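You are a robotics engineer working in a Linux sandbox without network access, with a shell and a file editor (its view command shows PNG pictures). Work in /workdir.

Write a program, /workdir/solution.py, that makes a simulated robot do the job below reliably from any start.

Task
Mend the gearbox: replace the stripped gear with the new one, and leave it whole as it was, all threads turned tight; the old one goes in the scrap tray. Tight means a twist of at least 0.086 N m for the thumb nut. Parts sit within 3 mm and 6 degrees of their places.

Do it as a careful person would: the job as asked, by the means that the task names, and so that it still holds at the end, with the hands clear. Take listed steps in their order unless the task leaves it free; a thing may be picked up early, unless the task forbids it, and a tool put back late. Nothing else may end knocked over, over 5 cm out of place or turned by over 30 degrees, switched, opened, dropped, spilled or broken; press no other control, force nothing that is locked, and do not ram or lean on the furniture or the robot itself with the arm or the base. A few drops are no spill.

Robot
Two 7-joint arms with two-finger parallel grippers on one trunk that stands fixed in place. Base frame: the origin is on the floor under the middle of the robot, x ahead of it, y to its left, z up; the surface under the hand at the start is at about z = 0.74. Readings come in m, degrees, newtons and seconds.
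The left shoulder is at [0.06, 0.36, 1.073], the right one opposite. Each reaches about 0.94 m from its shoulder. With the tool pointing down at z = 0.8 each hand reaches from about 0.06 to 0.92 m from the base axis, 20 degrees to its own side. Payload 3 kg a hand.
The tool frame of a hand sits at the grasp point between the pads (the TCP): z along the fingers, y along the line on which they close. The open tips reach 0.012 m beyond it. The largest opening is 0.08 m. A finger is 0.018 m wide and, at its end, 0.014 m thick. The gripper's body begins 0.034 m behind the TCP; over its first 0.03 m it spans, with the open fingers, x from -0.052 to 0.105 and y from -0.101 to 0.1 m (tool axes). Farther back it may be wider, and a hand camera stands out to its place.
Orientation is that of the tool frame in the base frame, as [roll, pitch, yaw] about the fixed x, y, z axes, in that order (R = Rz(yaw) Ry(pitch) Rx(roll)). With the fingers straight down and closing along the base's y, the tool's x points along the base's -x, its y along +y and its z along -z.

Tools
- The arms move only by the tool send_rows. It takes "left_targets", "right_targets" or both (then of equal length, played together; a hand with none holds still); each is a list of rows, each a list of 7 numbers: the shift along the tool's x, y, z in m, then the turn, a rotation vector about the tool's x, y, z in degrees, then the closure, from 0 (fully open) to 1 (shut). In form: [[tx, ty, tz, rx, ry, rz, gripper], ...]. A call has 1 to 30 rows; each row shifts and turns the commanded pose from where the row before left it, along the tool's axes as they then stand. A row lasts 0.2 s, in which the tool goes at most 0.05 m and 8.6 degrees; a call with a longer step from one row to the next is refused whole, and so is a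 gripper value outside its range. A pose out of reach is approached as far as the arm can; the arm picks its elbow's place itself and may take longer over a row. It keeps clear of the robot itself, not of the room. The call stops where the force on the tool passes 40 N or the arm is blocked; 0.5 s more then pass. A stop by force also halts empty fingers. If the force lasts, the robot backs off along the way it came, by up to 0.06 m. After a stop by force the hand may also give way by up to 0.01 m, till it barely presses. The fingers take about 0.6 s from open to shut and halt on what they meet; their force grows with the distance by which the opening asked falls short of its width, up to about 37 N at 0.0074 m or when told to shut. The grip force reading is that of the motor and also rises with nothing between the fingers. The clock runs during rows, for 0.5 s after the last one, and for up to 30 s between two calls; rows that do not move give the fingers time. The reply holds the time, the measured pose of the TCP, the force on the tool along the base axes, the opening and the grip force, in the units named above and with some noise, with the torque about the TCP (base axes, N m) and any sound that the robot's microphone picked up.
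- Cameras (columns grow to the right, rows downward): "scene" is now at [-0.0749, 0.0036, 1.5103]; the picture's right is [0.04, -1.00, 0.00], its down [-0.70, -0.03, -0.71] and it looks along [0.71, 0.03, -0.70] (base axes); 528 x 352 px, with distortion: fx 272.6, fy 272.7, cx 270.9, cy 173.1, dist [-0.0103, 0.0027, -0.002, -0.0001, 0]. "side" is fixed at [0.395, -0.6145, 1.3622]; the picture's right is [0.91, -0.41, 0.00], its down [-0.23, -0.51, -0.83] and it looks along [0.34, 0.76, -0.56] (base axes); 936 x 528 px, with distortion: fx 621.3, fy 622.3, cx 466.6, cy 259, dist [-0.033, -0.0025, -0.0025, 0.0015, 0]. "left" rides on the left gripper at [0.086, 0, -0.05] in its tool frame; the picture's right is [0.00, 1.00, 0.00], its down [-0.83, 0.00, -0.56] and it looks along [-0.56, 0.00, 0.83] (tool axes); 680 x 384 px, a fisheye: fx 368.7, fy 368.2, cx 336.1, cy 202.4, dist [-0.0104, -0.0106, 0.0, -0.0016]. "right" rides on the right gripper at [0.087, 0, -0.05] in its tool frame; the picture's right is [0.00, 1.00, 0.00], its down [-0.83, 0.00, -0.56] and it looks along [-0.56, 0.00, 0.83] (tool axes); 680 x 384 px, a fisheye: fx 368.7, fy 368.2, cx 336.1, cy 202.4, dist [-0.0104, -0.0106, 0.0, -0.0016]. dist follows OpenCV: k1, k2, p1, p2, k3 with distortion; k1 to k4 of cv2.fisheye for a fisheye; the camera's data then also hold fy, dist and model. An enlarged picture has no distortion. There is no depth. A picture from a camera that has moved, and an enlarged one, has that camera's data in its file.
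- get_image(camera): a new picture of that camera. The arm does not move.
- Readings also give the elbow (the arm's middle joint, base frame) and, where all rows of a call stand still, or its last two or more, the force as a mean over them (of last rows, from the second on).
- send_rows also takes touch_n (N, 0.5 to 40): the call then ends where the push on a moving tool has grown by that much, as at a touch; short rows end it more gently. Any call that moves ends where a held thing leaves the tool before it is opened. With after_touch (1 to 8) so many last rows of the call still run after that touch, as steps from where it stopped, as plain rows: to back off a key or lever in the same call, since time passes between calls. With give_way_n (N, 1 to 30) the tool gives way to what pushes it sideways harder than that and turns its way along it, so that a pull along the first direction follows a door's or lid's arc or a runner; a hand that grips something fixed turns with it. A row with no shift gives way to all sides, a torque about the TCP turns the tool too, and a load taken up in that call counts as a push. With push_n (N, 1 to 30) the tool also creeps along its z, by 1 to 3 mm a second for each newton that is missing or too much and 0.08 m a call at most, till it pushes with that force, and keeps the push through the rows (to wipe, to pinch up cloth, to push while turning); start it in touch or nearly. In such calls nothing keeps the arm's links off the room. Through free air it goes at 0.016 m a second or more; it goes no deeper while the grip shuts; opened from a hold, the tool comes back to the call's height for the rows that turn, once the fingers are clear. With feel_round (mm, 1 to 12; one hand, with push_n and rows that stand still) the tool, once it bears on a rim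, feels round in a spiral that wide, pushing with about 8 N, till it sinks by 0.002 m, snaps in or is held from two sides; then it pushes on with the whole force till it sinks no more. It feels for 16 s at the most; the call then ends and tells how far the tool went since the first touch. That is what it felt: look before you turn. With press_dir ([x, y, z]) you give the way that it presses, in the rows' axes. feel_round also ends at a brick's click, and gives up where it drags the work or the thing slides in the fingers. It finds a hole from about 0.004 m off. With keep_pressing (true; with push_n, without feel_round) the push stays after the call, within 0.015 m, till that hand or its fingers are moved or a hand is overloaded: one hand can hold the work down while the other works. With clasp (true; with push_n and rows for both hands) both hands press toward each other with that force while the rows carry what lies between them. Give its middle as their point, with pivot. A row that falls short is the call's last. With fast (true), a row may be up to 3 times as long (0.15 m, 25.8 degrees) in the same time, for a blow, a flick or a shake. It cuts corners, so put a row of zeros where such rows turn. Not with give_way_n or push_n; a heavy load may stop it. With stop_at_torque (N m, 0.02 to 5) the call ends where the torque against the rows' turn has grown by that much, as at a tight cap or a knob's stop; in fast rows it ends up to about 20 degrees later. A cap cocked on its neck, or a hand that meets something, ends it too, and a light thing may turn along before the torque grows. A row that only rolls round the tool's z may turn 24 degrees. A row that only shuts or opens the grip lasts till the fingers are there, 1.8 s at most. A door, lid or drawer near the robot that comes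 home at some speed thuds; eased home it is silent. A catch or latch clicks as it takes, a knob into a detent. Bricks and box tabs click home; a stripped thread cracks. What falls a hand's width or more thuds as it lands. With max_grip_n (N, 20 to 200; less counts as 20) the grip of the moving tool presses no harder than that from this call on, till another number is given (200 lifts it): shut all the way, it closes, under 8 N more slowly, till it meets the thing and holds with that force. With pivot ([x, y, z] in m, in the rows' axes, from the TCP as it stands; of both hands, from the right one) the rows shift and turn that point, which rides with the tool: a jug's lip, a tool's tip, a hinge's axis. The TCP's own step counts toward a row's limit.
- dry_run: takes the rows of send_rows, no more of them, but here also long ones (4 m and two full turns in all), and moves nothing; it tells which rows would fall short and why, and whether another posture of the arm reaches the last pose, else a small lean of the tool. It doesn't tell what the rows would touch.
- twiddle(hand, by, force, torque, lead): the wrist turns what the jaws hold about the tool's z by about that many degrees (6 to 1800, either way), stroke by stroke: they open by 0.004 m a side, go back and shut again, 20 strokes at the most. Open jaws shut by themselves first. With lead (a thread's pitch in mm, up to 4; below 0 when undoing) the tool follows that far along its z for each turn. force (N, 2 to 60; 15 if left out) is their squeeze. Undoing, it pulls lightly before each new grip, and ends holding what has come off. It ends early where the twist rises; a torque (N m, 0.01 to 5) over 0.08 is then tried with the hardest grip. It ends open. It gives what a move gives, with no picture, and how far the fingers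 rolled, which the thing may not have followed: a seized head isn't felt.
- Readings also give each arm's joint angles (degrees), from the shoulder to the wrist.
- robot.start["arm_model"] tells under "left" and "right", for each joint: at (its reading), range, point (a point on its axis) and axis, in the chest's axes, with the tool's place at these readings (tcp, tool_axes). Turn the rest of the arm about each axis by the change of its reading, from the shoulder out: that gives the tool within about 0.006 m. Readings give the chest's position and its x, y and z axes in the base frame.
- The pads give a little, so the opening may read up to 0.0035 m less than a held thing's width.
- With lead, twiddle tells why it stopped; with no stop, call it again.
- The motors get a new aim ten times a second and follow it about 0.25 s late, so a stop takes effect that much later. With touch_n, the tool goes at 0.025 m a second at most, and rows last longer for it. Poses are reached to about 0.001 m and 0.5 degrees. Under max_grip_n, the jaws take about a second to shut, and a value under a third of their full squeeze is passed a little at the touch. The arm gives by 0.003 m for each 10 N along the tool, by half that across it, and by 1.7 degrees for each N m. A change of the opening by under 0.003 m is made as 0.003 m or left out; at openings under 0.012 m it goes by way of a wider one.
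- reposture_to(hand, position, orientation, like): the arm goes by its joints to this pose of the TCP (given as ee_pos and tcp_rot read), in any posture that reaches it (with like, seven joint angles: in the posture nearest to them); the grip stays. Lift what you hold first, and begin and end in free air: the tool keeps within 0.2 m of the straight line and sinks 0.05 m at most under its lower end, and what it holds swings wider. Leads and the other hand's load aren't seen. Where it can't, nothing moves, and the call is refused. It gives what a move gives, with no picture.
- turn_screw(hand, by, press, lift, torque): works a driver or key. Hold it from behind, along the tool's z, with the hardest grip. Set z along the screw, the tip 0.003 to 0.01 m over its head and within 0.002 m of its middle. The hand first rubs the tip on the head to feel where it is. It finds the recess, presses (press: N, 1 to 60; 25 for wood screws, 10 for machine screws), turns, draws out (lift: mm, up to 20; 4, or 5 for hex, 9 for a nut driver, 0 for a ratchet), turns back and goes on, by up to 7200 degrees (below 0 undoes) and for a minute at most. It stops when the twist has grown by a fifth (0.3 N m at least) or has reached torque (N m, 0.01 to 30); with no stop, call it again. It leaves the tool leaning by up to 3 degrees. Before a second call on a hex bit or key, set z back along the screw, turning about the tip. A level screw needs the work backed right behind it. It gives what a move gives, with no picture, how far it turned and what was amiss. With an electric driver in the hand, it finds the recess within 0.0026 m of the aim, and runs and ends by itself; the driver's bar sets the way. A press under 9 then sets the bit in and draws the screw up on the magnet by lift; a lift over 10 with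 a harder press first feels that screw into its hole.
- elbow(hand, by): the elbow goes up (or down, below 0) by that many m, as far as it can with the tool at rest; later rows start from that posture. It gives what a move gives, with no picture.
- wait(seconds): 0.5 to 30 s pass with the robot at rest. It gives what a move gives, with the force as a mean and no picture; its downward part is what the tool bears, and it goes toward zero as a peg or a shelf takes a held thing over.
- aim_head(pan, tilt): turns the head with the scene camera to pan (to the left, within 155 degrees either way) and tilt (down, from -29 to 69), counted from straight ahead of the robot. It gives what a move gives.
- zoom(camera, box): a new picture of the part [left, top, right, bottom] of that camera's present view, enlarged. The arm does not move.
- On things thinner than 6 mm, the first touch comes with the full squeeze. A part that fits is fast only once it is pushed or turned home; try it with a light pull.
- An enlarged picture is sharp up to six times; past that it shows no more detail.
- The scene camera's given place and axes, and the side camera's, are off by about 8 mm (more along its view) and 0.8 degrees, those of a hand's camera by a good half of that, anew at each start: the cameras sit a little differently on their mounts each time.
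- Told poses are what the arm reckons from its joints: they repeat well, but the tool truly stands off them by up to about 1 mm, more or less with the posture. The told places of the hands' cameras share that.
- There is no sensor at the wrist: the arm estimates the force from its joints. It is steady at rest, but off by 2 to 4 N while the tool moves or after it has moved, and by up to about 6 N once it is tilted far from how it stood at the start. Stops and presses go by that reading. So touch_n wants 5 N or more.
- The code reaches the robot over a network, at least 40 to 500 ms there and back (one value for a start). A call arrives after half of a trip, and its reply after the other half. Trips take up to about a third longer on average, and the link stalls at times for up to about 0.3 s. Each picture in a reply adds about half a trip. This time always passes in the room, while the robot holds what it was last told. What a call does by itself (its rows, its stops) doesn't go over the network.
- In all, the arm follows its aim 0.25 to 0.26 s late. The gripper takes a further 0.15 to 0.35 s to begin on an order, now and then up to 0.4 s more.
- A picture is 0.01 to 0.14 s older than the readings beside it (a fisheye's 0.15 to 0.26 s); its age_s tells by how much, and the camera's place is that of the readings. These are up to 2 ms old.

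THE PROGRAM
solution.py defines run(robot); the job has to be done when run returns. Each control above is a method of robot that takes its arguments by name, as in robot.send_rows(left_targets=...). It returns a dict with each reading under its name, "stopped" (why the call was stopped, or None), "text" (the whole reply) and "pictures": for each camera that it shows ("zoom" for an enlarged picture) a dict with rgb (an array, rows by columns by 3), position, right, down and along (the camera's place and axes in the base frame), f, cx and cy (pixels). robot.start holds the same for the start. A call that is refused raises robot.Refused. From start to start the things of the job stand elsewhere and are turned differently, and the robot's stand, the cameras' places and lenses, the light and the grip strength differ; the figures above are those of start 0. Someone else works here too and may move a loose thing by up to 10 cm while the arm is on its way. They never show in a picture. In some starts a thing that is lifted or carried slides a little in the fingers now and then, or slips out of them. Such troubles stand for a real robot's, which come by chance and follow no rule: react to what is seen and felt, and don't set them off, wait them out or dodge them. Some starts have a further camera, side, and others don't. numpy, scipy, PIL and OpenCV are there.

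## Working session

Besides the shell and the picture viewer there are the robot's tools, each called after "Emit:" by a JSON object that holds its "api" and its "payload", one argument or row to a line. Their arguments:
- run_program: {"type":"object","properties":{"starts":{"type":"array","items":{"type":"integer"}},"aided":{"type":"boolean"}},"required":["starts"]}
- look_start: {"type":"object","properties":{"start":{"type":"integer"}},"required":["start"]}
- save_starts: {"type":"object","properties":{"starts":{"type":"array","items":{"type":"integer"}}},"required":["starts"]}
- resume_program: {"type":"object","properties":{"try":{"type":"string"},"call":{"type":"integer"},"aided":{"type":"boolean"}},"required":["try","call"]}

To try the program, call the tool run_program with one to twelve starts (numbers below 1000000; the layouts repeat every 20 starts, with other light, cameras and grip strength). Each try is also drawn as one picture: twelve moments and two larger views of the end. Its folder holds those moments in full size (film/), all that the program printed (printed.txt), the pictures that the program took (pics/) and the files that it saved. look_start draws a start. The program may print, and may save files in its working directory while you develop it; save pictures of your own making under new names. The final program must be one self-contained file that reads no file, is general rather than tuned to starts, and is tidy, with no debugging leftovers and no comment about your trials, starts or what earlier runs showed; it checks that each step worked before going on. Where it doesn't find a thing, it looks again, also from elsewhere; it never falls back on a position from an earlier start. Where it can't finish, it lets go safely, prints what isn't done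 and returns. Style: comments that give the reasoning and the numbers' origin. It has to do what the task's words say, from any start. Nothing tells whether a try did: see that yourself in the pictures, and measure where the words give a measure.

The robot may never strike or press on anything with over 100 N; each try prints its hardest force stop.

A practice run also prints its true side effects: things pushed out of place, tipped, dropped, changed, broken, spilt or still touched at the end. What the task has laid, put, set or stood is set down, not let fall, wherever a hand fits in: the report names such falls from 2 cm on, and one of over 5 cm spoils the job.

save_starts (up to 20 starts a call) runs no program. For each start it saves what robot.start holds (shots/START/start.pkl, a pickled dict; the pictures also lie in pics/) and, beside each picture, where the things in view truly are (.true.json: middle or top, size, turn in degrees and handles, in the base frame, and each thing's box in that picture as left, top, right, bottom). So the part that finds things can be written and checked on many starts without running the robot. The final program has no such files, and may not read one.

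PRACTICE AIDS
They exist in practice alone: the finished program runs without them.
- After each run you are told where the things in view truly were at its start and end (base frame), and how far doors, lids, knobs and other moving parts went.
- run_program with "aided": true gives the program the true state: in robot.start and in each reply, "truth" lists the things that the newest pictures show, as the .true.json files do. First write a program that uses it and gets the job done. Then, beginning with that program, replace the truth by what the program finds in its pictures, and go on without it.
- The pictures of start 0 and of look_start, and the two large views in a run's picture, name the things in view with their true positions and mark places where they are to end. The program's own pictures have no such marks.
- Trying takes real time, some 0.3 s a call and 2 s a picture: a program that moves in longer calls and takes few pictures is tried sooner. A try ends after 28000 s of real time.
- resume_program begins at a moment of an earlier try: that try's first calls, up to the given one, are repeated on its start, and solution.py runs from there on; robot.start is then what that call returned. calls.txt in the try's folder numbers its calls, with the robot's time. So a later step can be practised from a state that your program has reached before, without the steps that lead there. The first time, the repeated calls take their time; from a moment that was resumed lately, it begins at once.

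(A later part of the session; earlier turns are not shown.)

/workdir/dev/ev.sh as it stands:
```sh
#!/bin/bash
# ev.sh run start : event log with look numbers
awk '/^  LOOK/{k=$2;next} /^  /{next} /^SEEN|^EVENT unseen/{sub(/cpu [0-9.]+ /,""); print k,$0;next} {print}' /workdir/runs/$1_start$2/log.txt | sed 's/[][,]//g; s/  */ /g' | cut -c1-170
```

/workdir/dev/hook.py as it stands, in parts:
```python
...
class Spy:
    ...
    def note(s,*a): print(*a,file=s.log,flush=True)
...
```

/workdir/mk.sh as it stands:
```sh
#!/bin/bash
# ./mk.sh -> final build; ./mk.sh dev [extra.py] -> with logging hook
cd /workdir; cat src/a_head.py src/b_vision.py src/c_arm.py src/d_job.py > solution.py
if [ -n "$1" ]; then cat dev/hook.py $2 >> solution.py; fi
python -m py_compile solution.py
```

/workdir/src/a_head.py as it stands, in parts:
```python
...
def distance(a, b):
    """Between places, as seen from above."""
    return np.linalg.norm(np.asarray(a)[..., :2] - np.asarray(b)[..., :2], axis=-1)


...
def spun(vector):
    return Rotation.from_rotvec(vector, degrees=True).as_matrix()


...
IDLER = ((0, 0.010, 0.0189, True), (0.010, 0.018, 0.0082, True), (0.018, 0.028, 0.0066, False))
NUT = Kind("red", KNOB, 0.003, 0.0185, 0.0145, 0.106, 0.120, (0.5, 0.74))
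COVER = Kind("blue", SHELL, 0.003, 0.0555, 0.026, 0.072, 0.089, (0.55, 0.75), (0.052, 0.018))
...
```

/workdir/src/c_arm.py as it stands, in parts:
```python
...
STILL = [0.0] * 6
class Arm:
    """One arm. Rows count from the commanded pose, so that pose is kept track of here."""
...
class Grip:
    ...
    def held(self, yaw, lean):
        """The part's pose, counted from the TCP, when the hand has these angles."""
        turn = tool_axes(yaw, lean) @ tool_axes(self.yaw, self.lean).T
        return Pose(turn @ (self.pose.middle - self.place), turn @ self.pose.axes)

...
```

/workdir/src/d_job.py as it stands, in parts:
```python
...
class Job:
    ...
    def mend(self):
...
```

```bash
cd /workdir && sed -i 's/0.106, 0.120, (0.5, 0.74))/0.106, 0.120, (0.57, 0.74))/' src/a_head.py && cat > dev/drill.py <<'E'

# ---- stress: emulated slips over the gearbox
import random
_R=random.Random(); _S={}
_send=Arm.send
def _slip_send(s,rows,**k):
    plan=_S.get('plan')
    if s.held and plan and not k and len(rows)>1:
        p,A,cut=s.aim.copy(),s.aim_axes.copy(),None
        for i,r in enumerate(rows):
            p=p+A@r[:3]; A=A@spun(r[3:6]); d=distance(p,s.held.seat.middle)
            if p[2]>0.87 and (d>=plan['d'] if plan['out'] else d<=plan['d']+0.001): cut=max(0,i-1); break
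        if cut is not None and cut<26:
            _S['plan']=None; gap=float(np.clip(1-(s.opening+0.012)/0.08,0,1))
            s.robot.note('STRESS slip',s.held.name,'out' if plan['out'] else 'in','d %.3f'%plan['d'])
            rows=[list(r[:6]) for r in rows]+[STILL]*6
            rows=[[*r,1 if i<cut or i>cut+2 else gap] for i,r in enumerate(rows)][:30]
    return _send(s,rows,**k)
Arm.send=_slip_send
_pick=Job.pick
def _spick(s,part):
    key=(id(part),bool(part.on_axis)); _S['plan']=None
    if key not in _S:
        _S[key]=1
        if _R.random()<P_SLIP*(1.5 if part.kind is COVER else 1): _S['plan']={'out':bool(part.on_axis),'d':_R.choice([0,_R.uniform(0,0.03),_R.uniform(0,0.06)])}
    _pick(s,part)
Job.pick=_spick
def experiment(job):
    _R.seed(str(job.robot.start['left_ee_pos'])+SEED); job.robot.cap=2000; job.mend()
SEED='c'; P_SLIP=0.3
E
./mk.sh dev dev/drill.py && python dev/smoke.py | tail -n 3
```

```text
SEEN stripped gear left at [ 629. -104.] 0.744 [628.7, -104.4, 758.0] h-90 t0 s0.90 cpu 0.2 
The gearbox is mended.
400 log lines
```

Emit:
{"api": "run_program", "payload": {
  "starts": [41,47,48,50,52,54,56,57,45,49,53,58],
  "aided": true
}}

```text
start 41: the program ran to its end; ended at 518 s after 224 calls; force stops 2, the hardest at 50 N; side effects: none; picture: runs/020_start41/film.png
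truly, at the start (base frame, m): new gear middle [0.526, 0.13, 0.754], turned 110.0 degrees; gearbox cover middle [0.592, -0.096, 0.829], turned -90.0 degrees; thumb nut middle [0.592, -0.043, 0.852], turned -90.0 degrees; thumb nut middle [0.592, -0.149, 0.852], turned -90.0 degrees; scrap tray top [0.627, -0.259, 0.744], turned 92.0 degrees; scrap tray middle [0.627, -0.259, 0.751], turned -88.0 degrees; inner ring middle [0.58, -0.406, 0.753], turned -90.0 degrees; spot lamp middle [0.492, 0.39, 0.765], turned -90.0 degrees; model jerry can middle [0.559, 0.394, 0.772], turned -90.0 degrees; rear rim half middle [0.58, -0.499, 0.773], turned -90.0 degrees; spot lamp middle [0.492, 0.44, 0.765], turned -90.0 degrees
truly, at the end (base frame, m): new gear middle [0.526, 0.13, 0.754], turned 110.0 degrees; gearbox cover middle [0.592, -0.096, 0.829], turned -90.0 degrees; thumb nut middle [0.564, -0.054, 0.752], turned 82.0 degrees; thumb nut middle [0.592, -0.149, 0.852], turned -90.0 degrees; scrap tray top [0.627, -0.259, 0.744], turned 92.0 degrees; spot lamp middle [0.492, 0.49, 0.765], turned -90.0 degrees; model jerry can middle [0.559, 0.53, 0.772], turned -90.0 degrees; spot lamp middle [0.492, 0.44, 0.765], turned -90.0 degrees; model jerry can middle [0.559, 0.462, 0.772], turned -90.0 degrees
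Setback: the thumb nut has slipped out of the fingers.
Setback: the fingers missed the thumb nut.
Setback: the fingers missed the thumb nut.
Setback: the fingers missed the thumb nut.
Setback: the fingers missed the thumb nut.
Setback: the fingers missed the thumb nut.
Setback: the fingers missed the thumb nut.
Setback: the fingers missed the thumb nut.
Setback: the fingers missed the thumb nut.
Setback: the fingers missed the thumb nut.
Setback: the fingers missed the thumb nut.
Setback: the fingers missed the thumb nut.
Stopped: gave up on the thumb nut. Not done: take off the thumb nut, take off the thumb nut, take off the cover, find the spacer, take off the spacer, take off the output gear, scrap the stripped gear, put on the new gear, put on the output gear, put on the spacer, put on the cover, put on the thumb nut, put on the thumb nut, check on the stripped gear

start 47: the program ran to its end; ended at 1580 s after 626 calls; force stops 0; side effects: none; picture: runs/020_start47/film.png
truly, at the start (base frame, m): new gear middle [0.395, 0.009, 0.754], turned -170.0 degrees; gearbox cover middle [0.592, -0.046, 0.829], turned -90.0 degrees; thumb nut middle [0.592, 0.007, 0.852], turned -90.0 degrees; thumb nut middle [0.592, -0.099, 0.852], turned -90.0 degrees; scrap tray top [0.635, -0.208, 0.744], turned -88.0 degrees; scrap tray middle [0.635, -0.208, 0.751], turned 92.0 degrees; inner ring middle [0.58, -0.356, 0.753], turned -90.0 degrees; crawler tyre middle [0.71, -0.401, 0.76], turned -90.0 degrees; rear rim half middle [0.58, -0.449, 0.773], turned -90.0 degrees; gearbox leaflet middle [0.891, -0.085, 0.873], turned -84.0 degrees; front rim half middle [0.71, -0.541, 0.75], turned -90.0 degrees
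truly, at the end (base frame, m): new gear middle [0.592, -0.037, 0.819], turned -49.0 degrees; output gear middle [0.592, -0.067, 0.823], turned 179.0 degrees; brass spacer middle [0.592, -0.067, 0.837], turned 166.0 degrees; gearbox cover middle [0.333, 0.196, 0.802], turned -116.0 degrees; thumb nut middle [0.391, -0.069, 0.746], turned 42.0 degrees; thumb nut middle [0.46, 0.143, 0.746], turned 155.0 degrees; stripped gear middle [0.636, -0.208, 0.758], turned -90.0 degrees; scrap tray top [0.635, -0.208, 0.744], turned -88.0 degrees; spot lamp middle [0.492, 0.54, 0.765], turned -90.0 degrees; spot lamp middle [0.492, 0.49, 0.765], turned -90.0 degrees; model jerry can middle [0.559, 0.58, 0.772], turned -90.0 degrees; spot lamp middle [0.492, 0.44, 0.765], turned -90.0 degrees; model jerry can middle [0.559, 0.512, 0.772], turned -90.0 degrees
Setback: the thumb nut has slipped out of the fingers.
Setback: the cover has slipped out of the fingers.
Setback: the spacer has slipped out of the fingers.
Setback: the new gear has slipped out of the fingers.
Setback: the output gear has slipped out of the fingers.
Stopped: gave up on the cover. Not done: put on the cover, put on the thumb nut, put on the thumb nut, check on the stripped gear

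start 48: the program ran to its end; ended at 1026 s after 390 calls; force stops 0; side effects: none; picture: runs/020_start48/film.png
truly, at the start (base frame, m): new gear middle [0.492, -0.124, 0.754], turned -140.0 degrees; gearbox cover middle [0.592, -0.096, 0.829], turned -90.0 degrees; thumb nut middle [0.592, -0.043, 0.852], turned -90.0 degrees; thumb nut middle [0.592, -0.149, 0.852], turned -90.0 degrees; scrap tray top [0.523, -0.27, 0.744], turned 90.0 degrees; scrap tray middle [0.523, -0.27, 0.751], turned -90.0 degrees; inner ring middle [0.58, -0.406, 0.753], turned -90.0 degrees; model jerry can middle [0.559, 0.394, 0.772], turned -90.0 degrees; rear rim half middle [0.58, -0.499, 0.773], turned -90.0 degrees; spot lamp middle [0.492, 0.39, 0.765], turned -90.0 degrees; gearbox leaflet middle [0.872, -0.094, 0.873], turned -74.0 degrees; cooler lid middle [0.637, 0.415, 0.755], turned -90.0 degrees
truly, at the end (base frame, m): new gear middle [0.592, -0.087, 0.819], turned -155.0 degrees; gearbox cover middle [0.591, -0.096, 0.829], turned -90.0 degrees; thumb nut middle [0.592, -0.043, 0.852], turned 24.0 degrees; thumb nut middle [0.592, -0.149, 0.852], turned -24.0 degrees; stripped gear middle [0.523, -0.27, 0.758], turned -90.0 degrees; scrap tray top [0.523, -0.27, 0.744], turned 90.0 degrees; spot lamp middle [0.492, 0.49, 0.765], turned -90.0 degrees; model jerry can middle [0.559, 0.53, 0.772], turned -90.0 degrees; spot lamp middle [0.492, 0.44, 0.765], turned -90.0 degrees; model jerry can middle [0.559, 0.462, 0.772], turned -90.0 degrees
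Setback: the output gear has slipped out of the fingers.
Setback: the output gear has slipped out of the fingers.
Setback: the thumb nut has slipped out of the fingers.
The gearbox is mended.

start 50: the program ran to its end; ended at 1073 s after 370 calls; force stops 0; side effects: none; picture: runs/020_start50/film.png
truly, at the start (base frame, m): new gear middle [0.49, 0.147, 0.754], turned -74.0 degrees; gearbox cover middle [0.692, 0.054, 0.829], turned -90.0 degrees; thumb nut middle [0.692, 0.107, 0.852], turned -90.0 degrees; thumb nut middle [0.692, 0.001, 0.852], turned -90.0 degrees; scrap tray top [0.581, -0.057, 0.744], turned 114.0 degrees; inner ring middle [0.68, -0.256, 0.753], turned -90.0 degrees; scrap tray middle [0.581, -0.057, 0.751], turned -66.0 degrees; rear rim half middle [0.68, -0.349, 0.773], turned -90.0 degrees; spot lamp middle [0.592, 0.54, 0.765], turned -90.0 degrees; model jerry can middle [0.659, 0.544, 0.772], turned -90.0 degrees; crawler tyre middle [0.81, -0.301, 0.76], turned -90.0 degrees
truly, at the end (base frame, m): new gear middle [0.49, 0.147, 0.754], turned -74.0 degrees; output gear middle [0.594, 0.092, 0.748], turned 157.0 degrees; brass spacer middle [0.476, 0.003, 0.745], turned -90.0 degrees; gearbox cover middle [0.544, 0.094, 0.765], turned -90.0 degrees; thumb nut middle [0.538, 0.054, 0.747], turned 3.0 degrees; thumb nut middle [0.562, 0.182, 0.746], turned -1.0 degrees; stripped gear middle [0.692, 0.063, 0.819], turned -90.0 degrees; scrap tray top [0.581, -0.057, 0.744], turned 114.0 degrees; spot lamp middle [0.592, 0.64, 0.765], turned -90.0 degrees; spot lamp middle [0.592, 0.59, 0.765], turned -90.0 degrees; spot lamp middle [0.592, 0.54, 0.765], turned -90.0 degrees
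Setback: the cover has slipped out of the fingers.
Setback: the spacer has slipped out of the fingers.
Setback: the output gear has slipped out of the fingers.
Stopped: the output gear is nowhere to be seen. Not done: take off the output gear, scrap the stripped gear, put on the new gear, put on the output gear, put on the spacer, put on the cover, put on the thumb nut, put on the thumb nut, check on the stripped gear

start 52: the program ran to its end; ended at 1121 s after 477 calls; force stops 0; side effects: none; picture: runs/020_start52/film.png
truly, at the start (base frame, m): new gear middle [0.466, -0.108, 0.754], turned 53.0 degrees; gearbox cover middle [0.642, -0.046, 0.829], turned -90.0 degrees; thumb nut middle [0.642, 0.007, 0.852], turned -90.0 degrees; thumb nut middle [0.642, -0.099, 0.852], turned -90.0 degrees; scrap tray top [0.698, -0.22, 0.744], turned 110.0 degrees; model jerry can middle [0.609, 0.444, 0.772], turned -90.0 degrees; spot lamp middle [0.542, 0.44, 0.765], turned -90.0 degrees; inner ring middle [0.63, -0.356, 0.753], turned -90.0 degrees; rear rim half middle [0.63, -0.449, 0.773], turned -90.0 degrees; spot lamp middle [0.542, 0.49, 0.765], turned -90.0 degrees; cooler lid middle [0.687, 0.465, 0.755], turned -90.0 degrees; scrap tray middle [0.698, -0.22, 0.751], turned -70.0 degrees; model jerry can middle [0.609, 0.512, 0.772], turned -90.0 degrees; crawler tyre middle [0.76, -0.401, 0.76], turned -90.0 degrees; model fire extinguisher middle [0.769, 0.475, 0.772], turned -90.0 degrees; spot lamp middle [0.542, 0.54, 0.765], turned -90.0 degrees
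truly, at the end (base frame, m): new gear middle [0.642, -0.037, 0.819], turned 52.0 degrees; output gear middle [0.642, -0.066, 0.823], turned -103.0 degrees; gearbox cover middle [0.625, -0.033, 0.836], turned -94.0 degrees; thumb nut middle [0.491, -0.036, 0.746], turned 44.0 degrees; thumb nut middle [0.492, 0.024, 0.746], turned -45.0 degrees; stripped gear middle [0.698, -0.221, 0.758], turned -89.0 degrees; scrap tray top [0.698, -0.22, 0.744], turned 110.0 degrees; spot lamp middle [0.542, 0.54, 0.765], turned -90.0 degrees; spot lamp middle [0.542, 0.49, 0.765], turned -90.0 degrees; model jerry can middle [0.609, 0.58, 0.772], turned -90.0 degrees; spot lamp middle [0.542, 0.44, 0.765], turned -90.0 degrees
Setback: the thumb nut has slipped out of the fingers.
Setback: the stripped gear has slipped out of the fingers.
Setback: the output gear has slipped out of the fingers.
Setback: the cover has slipped out of the fingers.
Setback: the fingers missed the cover.
Setback: the fingers missed the cover.
Setback: the fingers missed the cover.
Setback: the fingers missed the cover.
Setback: the fingers missed the cover.
Setback: the fingers missed the cover.
Setback: the fingers missed the cover.
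Setback: the fingers missed the cover.
Setback: the fingers missed the cover.
Setback: the fingers missed the cover.
Setback: the fingers missed the cover.
Stopped: gave up on the cover. Not done: put on the cover, put on the thumb nut, put on the thumb nut, check on the stripped gear

start 54: the program ran to its end; ended at 959 s after 388 calls; force stops 0; side effects: none; picture: runs/020_start54/film.png
truly, at the start (base frame, m): new gear middle [0.515, 0.241, 0.754], turned 101.0 degrees; gearbox cover middle [0.592, 0.054, 0.829], turned -90.0 degrees; thumb nut middle [0.592, 0.107, 0.852], turned -90.0 degrees; thumb nut middle [0.592, 0.001, 0.852], turned -90.0 degrees; scrap tray top [0.571, -0.108, 0.744], turned -132.0 degrees; crawler tyre middle [0.71, -0.301, 0.76], turned -90.0 degrees; inner ring middle [0.58, -0.256, 0.753], turned -90.0 degrees; scrap tray middle [0.571, -0.108, 0.751], turned 48.0 degrees; model jerry can middle [0.559, 0.544, 0.772], turned -90.0 degrees; rear rim half middle [0.58, -0.349, 0.773], turned -90.0 degrees; spot lamp middle [0.492, 0.54, 0.765], turned -90.0 degrees; cooler lid middle [0.637, 0.565, 0.755], turned -90.0 degrees; spot lamp middle [0.492, 0.59, 0.765], turned -90.0 degrees; model jerry can middle [0.559, 0.612, 0.772], turned -90.0 degrees; gearbox leaflet middle [0.849, 0.137, 0.873], turned -71.0 degrees; front rim half middle [0.71, -0.441, 0.75], turned -90.0 degrees
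truly, at the end (base frame, m): new gear middle [0.592, 0.063, 0.819], turned 89.0 degrees; gearbox cover middle [0.593, 0.054, 0.829], turned 90.0 degrees; thumb nut middle [0.592, 0.107, 0.852], turned 59.0 degrees; thumb nut middle [0.592, 0.001, 0.852], turned 84.0 degrees; stripped gear middle [0.573, -0.11, 0.758], turned -90.0 degrees; scrap tray top [0.571, -0.108, 0.744], turned -132.0 degrees; spot lamp middle [0.492, 0.64, 0.765], turned -90.0 degrees; spot lamp middle [0.492, 0.59, 0.765], turned -90.0 degrees; spot lamp middle [0.492, 0.54, 0.765], turned -90.0 degrees; model jerry can middle [0.559, 0.68, 0.772], turned -90.0 degrees; model jerry can middle [0.559, 0.612, 0.772], turned -90.0 degrees; model jerry can middle [0.559, 0.544, 0.772], turned -90.0 degrees
Setback: the thumb nut has slipped out of the fingers.
Setback: the cover has slipped out of the fingers.
Setback: the cover had to be pulled clear first.
Setback: the thumb nut has slipped out of the fingers.
The gearbox is mended.

start 56: the program ran to its end; ended at 1349 s after 461 calls; force stops 0; side effects: none; picture: runs/020_start56/film.png
truly, at the start (base frame, m): new gear middle [0.474, 0.151, 0.754], turned 137.0 degrees; gearbox cover middle [0.592, 0.054, 0.829], turned -90.0 degrees; thumb nut middle [0.592, 0.107, 0.852], turned -90.0 degrees; thumb nut middle [0.592, 0.001, 0.852], turned -90.0 degrees; scrap tray top [0.546, -0.122, 0.744], turned 89.0 degrees; gearbox leaflet middle [0.833, 0.151, 0.873], turned -71.0 degrees; scrap tray middle [0.546, -0.122, 0.751], turned -91.0 degrees; inner ring middle [0.58, -0.256, 0.753], turned -90.0 degrees; rear rim half middle [0.58, -0.349, 0.773], turned -90.0 degrees; crawler tyre middle [0.71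, -0.301, 0.76], turned -90.0 degrees; model jerry can middle [0.559, 0.544, 0.772], turned -90.0 degrees; spot lamp middle [0.492, 0.54, 0.765], turned -90.0 degrees; cooler lid middle [0.637, 0.565, 0.755], turned -90.0 degrees
truly, at the end (base frame, m): new gear middle [0.592, 0.064, 0.819], turned -162.0 degrees; gearbox cover middle [0.593, 0.054, 0.829], turned -90.0 degrees; thumb nut middle [0.592, 0.107, 0.852], turned -28.0 degrees; thumb nut middle [0.592, 0.001, 0.852], turned -80.0 degrees; stripped gear middle [0.545, -0.123, 0.758], turned -90.0 degrees; scrap tray top [0.546, -0.122, 0.744], turned 89.0 degrees; spot lamp middle [0.492, 0.64, 0.765], turned -90.0 degrees; spot lamp middle [0.492, 0.59, 0.765], turned -90.0 degrees; spot lamp middle [0.492, 0.54, 0.765], turned -90.0 degrees; model jerry can middle [0.559, 0.68, 0.772], turned -90.0 degrees; model jerry can middle [0.559, 0.612, 0.772], turned -90.0 degrees; model jerry can middle [0.559, 0.544, 0.772], turned -90.0 degrees
Setback: the thumb nut has slipped out of the fingers.
Setback: the thumb nut has slipped out of the fingers.
Setback: the new gear has slipped out of the fingers.
Setback: the spacer has slipped out of the fingers.
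Setback: the fingers missed the cover.
The gearbox is mended.

start 57: the program ran to its end; ended at 1044 s after 430 calls; force stops 1, the hardest at 40 N; side effects: none; picture: runs/020_start57/film.png
truly, at the start (base frame, m): new gear middle [0.64, 0.202, 0.754], turned -25.0 degrees; gearbox cover middle [0.642, 0.054, 0.829], turned -90.0 degrees; thumb nut middle [0.642, 0.107, 0.852], turned -90.0 degrees; thumb nut middle [0.642, 0.001, 0.852], turned -90.0 degrees; scrap tray top [0.681, -0.15, 0.744], turned 78.0 degrees; inner ring middle [0.63, -0.256, 0.753], turned -90.0 degrees; scrap tray middle [0.681, -0.15, 0.751], turned -102.0 degrees; rear rim half middle [0.63, -0.349, 0.773], turned -90.0 degrees; crawler tyre middle [0.76, -0.301, 0.76], turned -90.0 degrees
truly, at the end (base frame, m): new gear middle [0.642, 0.063, 0.819], turned -40.0 degrees; gearbox cover middle [0.642, 0.054, 0.829], turned -90.0 degrees; thumb nut middle [0.642, 0.107, 0.852], turned -66.0 degrees; thumb nut middle [0.642, 0.001, 0.852], turned -40.0 degrees; stripped gear middle [0.683, -0.147, 0.758], turned -90.0 degrees; scrap tray top [0.681, -0.15, 0.744], turned 78.0 degrees; spot lamp middle [0.542, 0.64, 0.765], turned -90.0 degrees; spot lamp middle [0.542, 0.59, 0.765], turned -90.0 degrees; spot lamp middle [0.542, 0.54, 0.765], turned -90.0 degrees; model jerry can middle [0.609, 0.68, 0.772], turned -90.0 degrees; model jerry can middle [0.609, 0.612, 0.772], turned -90.0 degrees
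Setback: the cover has slipped out of the fingers.
Setback: the spacer has slipped out of the fingers.
Setback: the thumb nut has slipped out of the fingers.
Setback: the fingers missed the thumb nut.
Setback: the fingers missed the thumb nut.
Setback: the fingers missed the thumb nut.
Setback: the fingers missed the thumb nut.
The gearbox is mended.

start 45: the program ran to its end; ended at 1618 s after 526 calls; force stops 3, the hardest at 40 N; side effects: none; picture: runs/020_start45/film.png
truly, at the start (base frame, m): new gear middle [0.666, 0.059, 0.754], turned 112.0 degrees; gearbox cover middle [0.592, 0.054, 0.829], turned -90.0 degrees; thumb nut middle [0.592, 0.107, 0.852], turned -90.0 degrees; thumb nut middle [0.592, 0.001, 0.852], turned -90.0 degrees; scrap tray top [0.621, -0.103, 0.744], turned 19.0 degrees; inner ring middle [0.58, -0.256, 0.753], turned -90.0 degrees; rear rim half middle [0.58, -0.349, 0.773], turned -90.0 degrees; crawler tyre middle [0.71, -0.301, 0.76], turned -90.0 degrees; scrap tray middle [0.621, -0.103, 0.751], turned -161.0 degrees; front rim half middle [0.71, -0.441, 0.75], turned -90.0 degrees; spot lamp middle [0.492, 0.54, 0.765], turned -90.0 degrees; model jerry can middle [0.559, 0.544, 0.772], turned -90.0 degrees; gearbox leaflet middle [0.821, 0.143, 0.873], turned -93.0 degrees
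truly, at the end (base frame, m): new gear middle [0.349, -0.237, 0.754], turned -122.0 degrees; output gear middle [0.592, 0.063, 0.819], turned -83.0 degrees; brass spacer middle [0.456, 0.172, 0.745], turned -90.0 degrees; gearbox cover middle [0.434, -0.063, 0.757], turned -90.0 degrees; thumb nut middle [0.442, 0.055, 0.746], turned 157.0 degrees; thumb nut middle [0.442, 0.113, 0.746], turned 1.0 degrees; stripped gear middle [0.622, -0.106, 0.758], turned -90.0 degrees; scrap tray top [0.621, -0.103, 0.744], turned 19.0 degrees; spot lamp middle [0.492, 0.64, 0.765], turned -90.0 degrees; spot lamp middle [0.492, 0.59, 0.765], turned -90.0 degrees; spot lamp middle [0.492, 0.54, 0.765], turned -90.0 degrees; model jerry can middle [0.559, 0.68, 0.772], turned -90.0 degrees; model jerry can middle [0.559, 0.612, 0.772], turned -90.0 degrees; model jerry can middle [0.559, 0.544, 0.772], turned -90.0 degrees
Setback: the thumb nut has slipped out of the fingers.
Setback: the output gear has slipped out of the fingers.
Setback: the new gear has slipped out of the fingers.
Stopped: gave up on the new gear. Not done: put on the new gear, put on the output gear, put on the spacer, put on the cover, put on the thumb nut, put on the thumb nut, check on the stripped gear

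start 49: the program ran to its end; ended at 980 s after 404 calls; force stops 0; side effects: none; picture: runs/020_start49/film.png
truly, at the start (base frame, m): new gear middle [0.587, 0.106, 0.754], turned 62.0 degrees; gearbox cover middle [0.742, 0.104, 0.829], turned -90.0 degrees; thumb nut middle [0.742, 0.157, 0.852], turned -90.0 degrees; thumb nut middle [0.742, 0.051, 0.852], turned -90.0 degrees; scrap tray top [0.688, -0.076, 0.744], turned 99.0 degrees; inner ring middle [0.73, -0.206, 0.753], turned -90.0 degrees; scrap tray middle [0.688, -0.076, 0.751], turned -81.0 degrees; rear rim half middle [0.73, -0.299, 0.773], turned -90.0 degrees
truly, at the end (base frame, m): new gear middle [0.742, 0.113, 0.819], turned 61.0 degrees; gearbox cover middle [0.741, 0.105, 0.829], turned -90.0 degrees; thumb nut middle [0.742, 0.157, 0.852], turned -50.0 degrees; thumb nut middle [0.742, 0.051, 0.852], turned -35.0 degrees; stripped gear middle [0.688, -0.077, 0.758], turned -90.0 degrees; scrap tray top [0.688, -0.076, 0.744], turned 99.0 degrees
Setback: the cover has slipped out of the fingers.
Setback: the output gear has slipped out of the fingers.
Setback: the spacer has slipped out of the fingers.
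Setback: the fingers missed the thumb nut.
The gearbox is mended.

start 53: the program ran to its end; ended at 1148 s after 395 calls; force stops 0; side effects: none; picture: runs/020_start53/film.png
truly, at the start (base frame, m): new gear middle [0.743, -0.018, 0.754], turned 64.0 degrees; gearbox cover middle [0.642, 0.004, 0.829], turned -90.0 degrees; thumb nut middle [0.642, 0.057, 0.852], turned -90.0 degrees; thumb nut middle [0.642, -0.049, 0.852], turned -90.0 degrees; scrap tray top [0.514, -0.092, 0.744], turned 91.0 degrees; spot lamp middle [0.542, 0.49, 0.765], turned -90.0 degrees; model jerry can middle [0.609, 0.494, 0.772], turned -90.0 degrees; inner ring middle [0.63, -0.306, 0.753], turned -90.0 degrees; spot lamp middle [0.542, 0.54, 0.765], turned -90.0 degrees; cooler lid middle [0.687, 0.515, 0.755], turned -90.0 degrees; scrap tray middle [0.514, -0.092, 0.751], turned -89.0 degrees; model jerry can middle [0.609, 0.562, 0.772], turned -90.0 degrees; rear rim half middle [0.63, -0.399, 0.773], turned -90.0 degrees; spot lamp middle [0.542, 0.59, 0.765], turned -90.0 degrees; model fire extinguisher middle [0.769, 0.525, 0.772], turned -90.0 degrees; model jerry can middle [0.609, 0.63, 0.772], turned -90.0 degrees
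truly, at the end (base frame, m): new gear middle [0.642, 0.013, 0.819], turned 6.0 degrees; gearbox cover middle [0.643, 0.003, 0.829], turned -90.0 degrees; thumb nut middle [0.642, 0.057, 0.852], turned -29.0 degrees; thumb nut middle [0.642, -0.049, 0.852], turned -33.0 degrees; stripped gear middle [0.513, -0.093, 0.758], turned -90.0 degrees; scrap tray top [0.514, -0.092, 0.744], turned 91.0 degrees; spot lamp middle [0.542, 0.59, 0.765], turned -90.0 degrees; spot lamp middle [0.542, 0.54, 0.765], turned -90.0 degrees; spot lamp middle [0.542, 0.49, 0.765], turned -90.0 degrees; model jerry can middle [0.609, 0.63, 0.772], turned -90.0 degrees; model jerry can middle [0.609, 0.562, 0.772], turned -90.0 degrees
Setback: the thumb nut has slipped out of the fingers.
Setback: the fingers missed the output gear.
Setback: the thumb nut has slipped out of the fingers.
The gearbox is mended.

start 58: the program ran to its end; ended at 1259 s after 500 calls; force stops 0; side effects: none; picture: runs/020_start58/film.png
truly, at the start (base frame, m): new gear middle [0.702, 0.193, 0.754], turned 137.0 degrees; gearbox cover middle [0.742, 0.004, 0.829], turned -90.0 degrees; thumb nut middle [0.742, 0.057, 0.852], turned -90.0 degrees; thumb nut middle [0.742, -0.049, 0.852], turned -90.0 degrees; scrap tray top [0.629, -0.136, 0.744], turned 96.0 degrees; scrap tray middle [0.629, -0.136, 0.751], turned -84.0 degrees; spot lamp middle [0.642, 0.49, 0.765], turned -90.0 degrees; model jerry can middle [0.709, 0.494, 0.772], turned -90.0 degrees; inner ring middle [0.73, -0.306, 0.753], turned -90.0 degrees; spot lamp middle [0.642, 0.54, 0.765], turned -90.0 degrees; rear rim half middle [0.73, -0.399, 0.773], turned -90.0 degrees
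truly, at the end (base frame, m): new gear middle [0.742, 0.013, 0.819], turned 121.0 degrees; gearbox cover middle [0.742, 0.005, 0.829], turned -90.0 degrees; thumb nut middle [0.559, 0.131, 0.746], turned -26.0 degrees; thumb nut middle [0.633, 0.034, 0.746], turned 74.0 degrees; stripped gear middle [0.63, -0.139, 0.758], turned -90.0 degrees; scrap tray top [0.629, -0.136, 0.744], turned 96.0 degrees
Setback: the thumb nut has slipped out of the fingers.
Setback: the output gear has slipped out of the fingers.
Setback: the spacer has slipped out of the fingers.
Setback: the fingers missed the spacer.
Setback: the thumb nut has slipped out of the fingers.
Stopped: gave up on the thumb nut. Not done: put on the thumb nut, put on the thumb nut, check on the stripped gear
```

```bash
cd /workdir && cat > dev/e.sh <<'E'
#!/bin/bash
# e.sh run start [from-regex] [n]: compact event log
dev/ev.sh $1 $2 | sed -n "/${3:-BOX}/,\$p" | grep -v "^STEP" | sed 's/ cpu [0-9.]*//; s/thumb nut/nut/g; s/EVENT //; s/setback in [a-z_]* /! /; s/has slipped out of the fingers/SLIPPED/; s/stripped gear/old/g; s/output gear/out/g; s/new gear/new/g; s/\. / /g; s/ play 0.021//; s/ slant 0//; s/ at [-0-9]* [-0-9]* 0\.[0-9]* \([0-9]\)/ \1/; s/\([0-9][0-9][0-9]\)\.[0-9]/\1/g; s/SEEN //; s/tilt /t/; s/TRUE/T/' | uniq | cut -c1-120 | head -n ${4:-60}
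E
echo 41; dev/e.sh 020 41 STRESS 14; echo 47; dev/e.sh 020 47 "slip cover" 9;  dev/e.sh 020 47 "put_on cover" 14; echo 50; dev/e.sh 020 50 "slip cover" 22; echo 52; dev/e.sh 020 52 "slip cover" 14
```

```text
41
STRESS slip nut out d 0.033
! the nut SLIPPED
k005 unseen nut right at 442 -96 0.74 T 0.558 -0.057 0.752 y64 t180
k007 nut right 560 -55.0 746 h-180 t176 s0.90 T 0.558 -0.057 0.752 y64 t180
GRIP nut yaw 181 lean 53 at 538 -56 756 release -28 room 3.6
! the fingers missed the nut
k008 nut right 566 -52.2 745 h0 t178 s0.89 T 0.564 -0.053 0.752 y82 t180
GRIP nut yaw 166 lean 53 at 561 -51 755 slant 1 release -28 room -0.6
! the fingers missed the nut
k009 nut right 565 -52.4 745 h0 t177 s0.88 T 0.564 -0.053 0.752 y82 t180
GRIP nut yaw 166 lean 53 at 544 -47 755 slant 1 release -28 room 0.0
! the fingers missed the nut
k010 nut right 565 -52.2 747 h-181 t176 s0.88 T 0.564 -0.053 0.752 y82 t180
GRIP nut yaw 136 lean 42 at 554 -41 757 slant 1 release -28 room -2.1
47
STRESS slip cover out d 0.029
! the cover SLIPPED
k015 cover right 478 -90.5 755 h-236 t180 s0.80 T 0.478 -0.09 0.757 y-56 t180
k016 spacer right 592 -67.5 837 h0 t0 s0.81 T 0.592 -0.067 0.837 y-91 t0
k017 spacer right 592 -67.4 837 h0 t0 s0.78 T 0.592 -0.067 0.837 y-91 t0
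STRESS slip spacer out d 0.012
! the spacer SLIPPED
k018 unseen spacer right at 448 49 0.74 
k020 spacer right 530 -0.6 747 h-177 t90 s0.75 T 0.53 0.0 0.746 y-86 t90
k044 cover right 474 -93.0 755 h-233 t180 s0.79 T 0.474 -0.092 0.757 y-52 t180
GRIP cover yaw 127 lean 30 at 475 -93 765 play 0.024 release -28 room 6.0
DOWN 0.3269 0.1882 0.9107 (-28 0.03050000021344342)
k046 cover right 347 230 753 h64 t180 s0.88 T 0.346 0.23 0.757 y-116 t180
GRIP cover yaw 244 lean -28 at 348 230 763 play 0.024 release 65 room 11.7
DOWN 0.3321 0.1979 0.9648 (65 0.02175)
k048 cover right 361 258 755 h-115 t180 s0.86 T 0.361 0.259 0.757 y-114 t180
GRIP cover yaw 65 lean -28 at 361 259 764 play 0.024 release 65 room 11.7
DOWN 0.3288 0.1883 0.9993 (65 0.021749999786556583)
k050 cover right 374 288 755 h-116 t180 s0.88 T 0.373 0.288 0.757 y65 t180
GRIP cover yaw 64 lean -28 at 374 288 764 play 0.024 release 65 room 11.7
DOWN 0.3333 0.1977 0.9672 (65 0.021749999999999995)
k052 cover right 363 259 755 h-116 t180 s0.88 T 0.362 0.259 0.757 y-115 t180
GRIP cover yaw 64 lean -28 at 363 259 764 play 0.024 release 65 room 11.7
50
STRESS slip cover out d 0.005
! the cover SLIPPED
k010 unseen cover left at 484 270 0.74 T 0.562 0.075 0.766 y-118 t172
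k013 cover left 562 75.3 765 h62 t172 s0.93 T 0.562 0.075 0.766 y-118 t172
k014 spacer left 693 34.3 837 h0 t0 s0.90 T 0.692 0.033 0.837 y-89 t0
k015 spacer left 693 33.6 837 h0 t0 s0.89 T 0.692 0.033 0.837 y-89 t0
STRESS slip spacer out d 0.000
! the spacer SLIPPED
k016 spacer left 693 33.6 837 h-180 t1 s0.92 T 0.692 0.033 0.837 y-90 t0
k017 out left 693 33.4 823 h0 t0 s0.74 T 0.692 0.033 0.823 y-90 t0
STRESS slip out out d 0.010
! the out SLIPPED
k018 unseen out left at 524 242 0.74 
k020 unseen out left at 598 99 0.74 T 0.594 0.092 0.748 y157 t0
k021 unseen out left at 372 443 0.74 
k022 unseen out left at 774 56 0.74 
k024 unseen out left at 429 455 0.74 
k025 unseen out left at 737 56 0.74 T 0.594 0.092 0.748 y157 t0
k026 unseen out left at 519 94 0.74 T 0.594 0.092 0.748 y157 t0
k027 unseen out left at 775 114 0.74 
k028 unseen out left at 771 27 0.74 
k029 unseen out right at 794 -77 0.74 
52
STRESS slip cover in d 0.023
! the cover SLIPPED
k029 cover right 624 -30.9 836 h-94 t29 s0.91 T 0.625 -0.032 0.836 y-94 t29
GRIP cover yaw 86 lean 42 at 628 17 846 play 0.024 release 42 room 6.6
! the fingers missed the cover
k030 cover right 624 -31.6 836 h-94 t29 s0.93 T 0.625 -0.032 0.836 y-94 t29
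GRIP cover yaw 86 lean 20 at 626 -7 846 play 0.024 release 20 room 5.7
! the fingers missed the cover
k031 cover right 624 -32.0 836 h-94 t29 s0.93 T 0.625 -0.032 0.836 y-94 t29
GRIP cover yaw 86 lean 20 at 625 -32 845 play 0.024 release 20 room 5.6
! the fingers missed the cover
k032 cover right 624 -32.0 836 h-94 t29 s0.93 T 0.625 -0.032 0.836 y-94 t29
GRIP cover yaw 86 lean -28 at 622 -80 845 play 0.024 release -28 room 5.7
! the fingers missed the cover
```

```bash
cd /workdir && echo 45; dev/e.sh 020 45 "slip output" 36; echo 58; dev/e.sh 020 58 "put_on thumb" 20; echo 57;  dev/e.sh 020 57 "slip thumb" 18; grep -h "passed its limit" runs/020_start*/log.txt | sed 's/[][,]//g' | cut -c1-140
```

```text
45
STRESS slip out out d 0.020
! the out SLIPPED
k013 unseen out left at 502 227 0.74 
k015 out left 663 61.4 748 h-0 t8 s0.69 
GRIP out yaw -11 lean 20 at 662 62 765 release 29 room 10.5
DOWN 0.3515 -0.2393 0.9103 (29 0.0006134978258112463)
k016 old left 593 64.3 819 h0 t0 s0.67 T 0.592 0.063 0.819 y-91 t0
k017 old left 622 -105 758 h0 t0 s0.68 T 0.622 -0.106 0.758 y-90 t0
k018 unseen new left at 551 47 0.74 T 0.349 -0.237 0.754 y-122 t0
k020 unseen new left at 517 43 0.74 T 0.349 -0.237 0.754 y-122 t0
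k021 unseen new left at 351 -239 0.74 T 0.349 -0.237 0.754 y-122 t0
k022 unseen new left at 593 25 0.825 T 0.349 -0.237 0.754 y-122 t0
k023 unseen new left at 592 85 0.825 T 0.349 -0.237 0.754 y-122 t0
k024 unseen new left at 643 55 0.74 T 0.349 -0.237 0.754 y-122 t0
k025 unseen new left at 642 145 0.74 T 0.349 -0.237 0.754 y-122 t0
k026 new left 537 -48.4 743 h0 t0 s0.62 T 0.349 -0.237 0.754 y-122 t0
GRIP new yaw -176 lean 0 at 538 -48 759 release 0 room 9.0
FELT new -10.9
k027 new left 592 63.3 813 h0 t10 s0.58 T 0.349 -0.237 0.754 y-122 t0
GRIP new yaw -89 lean -14 at 595 64 830 release -10 room 4.3
DOWN 0.5431 0.2735 0.9101 (-10 0.002406422451016828)
k028 new left 543 273 743 h0 t0 s0.63 T 0.349 -0.237 0.754 y-122 t0
GRIP new yaw -70 lean 0 at 543 273 758 release 0 room 42.9
FELT new -10.8
k029 new left 592 63.5 814 h0 t11 s0.58 T 0.349 -0.237 0.754 y-122 t0
GRIP new yaw -89 lean -28 at 595 64 832 release -25 room 5.1
DOWN 0.5423 0.273 0.9102 (-25 0.002544545293641789)
k030 new left 543 273 743 h0 t0 s0.63 T 0.349 -0.237 0.754 y-122 t0
GRIP new yaw -70 lean 0 at 544 273 758 release 0 room 42.7
FELT new -11.2
k031 new left 593 63.0 806 h0 t0 s0.57 T 0.349 -0.237 0.754 y-122 t0
! the new SLIPPED
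k033 unseen new left at 593 64 0.797 T 0.349 -0.237 0.754 y-122 t0
k033 unseen new left at 592 85 0.825 T 0.349 -0.237 0.754 y-122 t0
k035 unseen new left at 594 64 0.793 T 0.349 -0.237 0.754 y-122 t0
k035 unseen new left at 593 25 0.825 T 0.349 -0.237 0.754 y-122 t0
58
k027 nut left 592 4.3 745 h0 t0 s0.91 T 0.592 0.004 0.746 y-1 t0
GRIP nut yaw -94 lean 0 at 592 4 754 release 0 room 14.1
! the nut SLIPPED
k028 unseen nut left at 591 4 0.74 T 0.633 0.034 0.746 y74 t0
k030 nut left 497 104 745 h-180 t180 s0.79 T 0.497 0.104 0.746 y50 t180
GRIP nut yaw 45 lean 0 at 497 105 753 release 53 room 44.6
DOWN 0.542 0.1366 0.9357 (53 0.031749999999999994)
k031 nut left 552 132 745 h-180 t180 s0.85 T 0.552 0.132 0.746 y155 t180
GRIP nut yaw -10 lean 0 at 553 133 753 release 53 room 67.9
DOWN 0.5433 0.1365 0.9367 (53 0.03174999999999999)
k032 nut left 553 132 745 h-180 t180 s0.86 T 0.553 0.131 0.746 y-24 t180
GRIP nut yaw -10 lean 0 at 553 132 753 release 53 room 67.3
DOWN 0.543 0.1366 0.9362 (53 0.03174999999999999)
k033 nut left 556 131 745 h-180 t180 s0.84 T 0.556 0.13 0.746 y154 t180
GRIP nut yaw -10 lean 0 at 556 131 753 release 53 room 64.2
DOWN 0.5423 0.1372 0.9346 (53 0.03174999999999999)
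k034 nut left 553 133 745 h-180 t180 s0.86 T 0.553 0.133 0.746 y-37 t180
GRIP nut yaw -180 lean 0 at 554 133 753 release 53 room 51.3
DOWN 0.5434 0.1374 0.939 (53 0.031749999999999994)
k035 nut left 552 132 745 h-180 t180 s0.87 T 0.552 0.132 0.746 y-69 t180
57
STRESS slip nut in d 0.024
! the nut SLIPPED
k023 unseen nut left at 641 86 0.825 T 0.603 0.096 0.752 y-3 t0
k024 unseen nut left at 641 26 0.825 T 0.603 0.096 0.752 y-3 t0
k026 nut left 604 97.3 746 h-0 t2 s0.92 T 0.603 0.096 0.752 y-3 t0
GRIP nut yaw -176 lean 53 at 604 97 757 slant 1 release 50 room -2.5
! the fingers missed the nut
k027 nut left 604 97.6 745 h-0 t3 s0.92 T 0.603 0.096 0.752 y-3 t0
GRIP nut yaw -203 lean 42 at 604 98 757 slant 1 release 38 room -2.3
! the fingers missed the nut
k028 nut left 604 97.7 745 h-0 t3 s0.92 T 0.603 0.096 0.752 y-3 t0
GRIP nut yaw -176 lean 53 at 604 98 756 slant 1 release 50 room -2.0
! the fingers missed the nut
k029 nut left 604 97.5 746 h0 t2 s0.92 T 0.603 0.096 0.752 y-3 t0
GRIP nut yaw -206 lean 42 at 604 98 758 slant 1 release 41 room -2.7
! the fingers missed the nut
k030 nut left 604 98.0 746 h-0 t2 s0.92 T 0.603 0.096 0.752 y-3 t0
GRIP nut yaw -176 lean 53 at 604 98 758 slant 1 release 50 room -3.0
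  #113 send r 1  t 273.3 0.5376 -0.0489 0.7617 179.8 -42.5 -45.1 F -0.7 1.8 0.4 op 0.0292 J 38 39 4 115 -68 49 -36 STOP stopped in row 1 (ri
  #126 send r 13 {'touch_n': 6} t 305.9 0.5503 -0.0571 0.7604 179.6 -52.9 16.2 F -1.5 -0.5 0.8 op 0.0409 J 26 35 7 124 -153 35 -16 STOP stop
  #325 send l 13 {'touch_n': 6} t 906.1 0.5932 0.0626 0.8242 180.0 0.0 90.3 F -1.4 1.4 2.8 op 0.0343 J -1 36 30 112 -29 39 -42 STOP stopped 
  #327 send l 1 {'max_grip_n': 30} t 908.0 0.593 0.0625 0.8242 -179.9 -0.1 90.3 F -5.7 1.1 3.7 op 0.0154 J -1 36 30 112 -29 39 -42 STOP stop
  #328 send l 4  t 909.0 0.5922 0.0629 0.841 -179.8 -0.1 90.3 F 0.2 -0.3 1.7 op 0.0048 J -2 34 32 113 -27 40 -43 STOP stopped in row 3 (left
  #317 send l 13 {'touch_n': 6} t 683.0 0.5977 0.0979 0.7608 -179.6 -53.0 3.8 F -0.6 0.3 0.7 op 0.0389 J 18 38 12 121 -131 41 -27 STOP stopp
```

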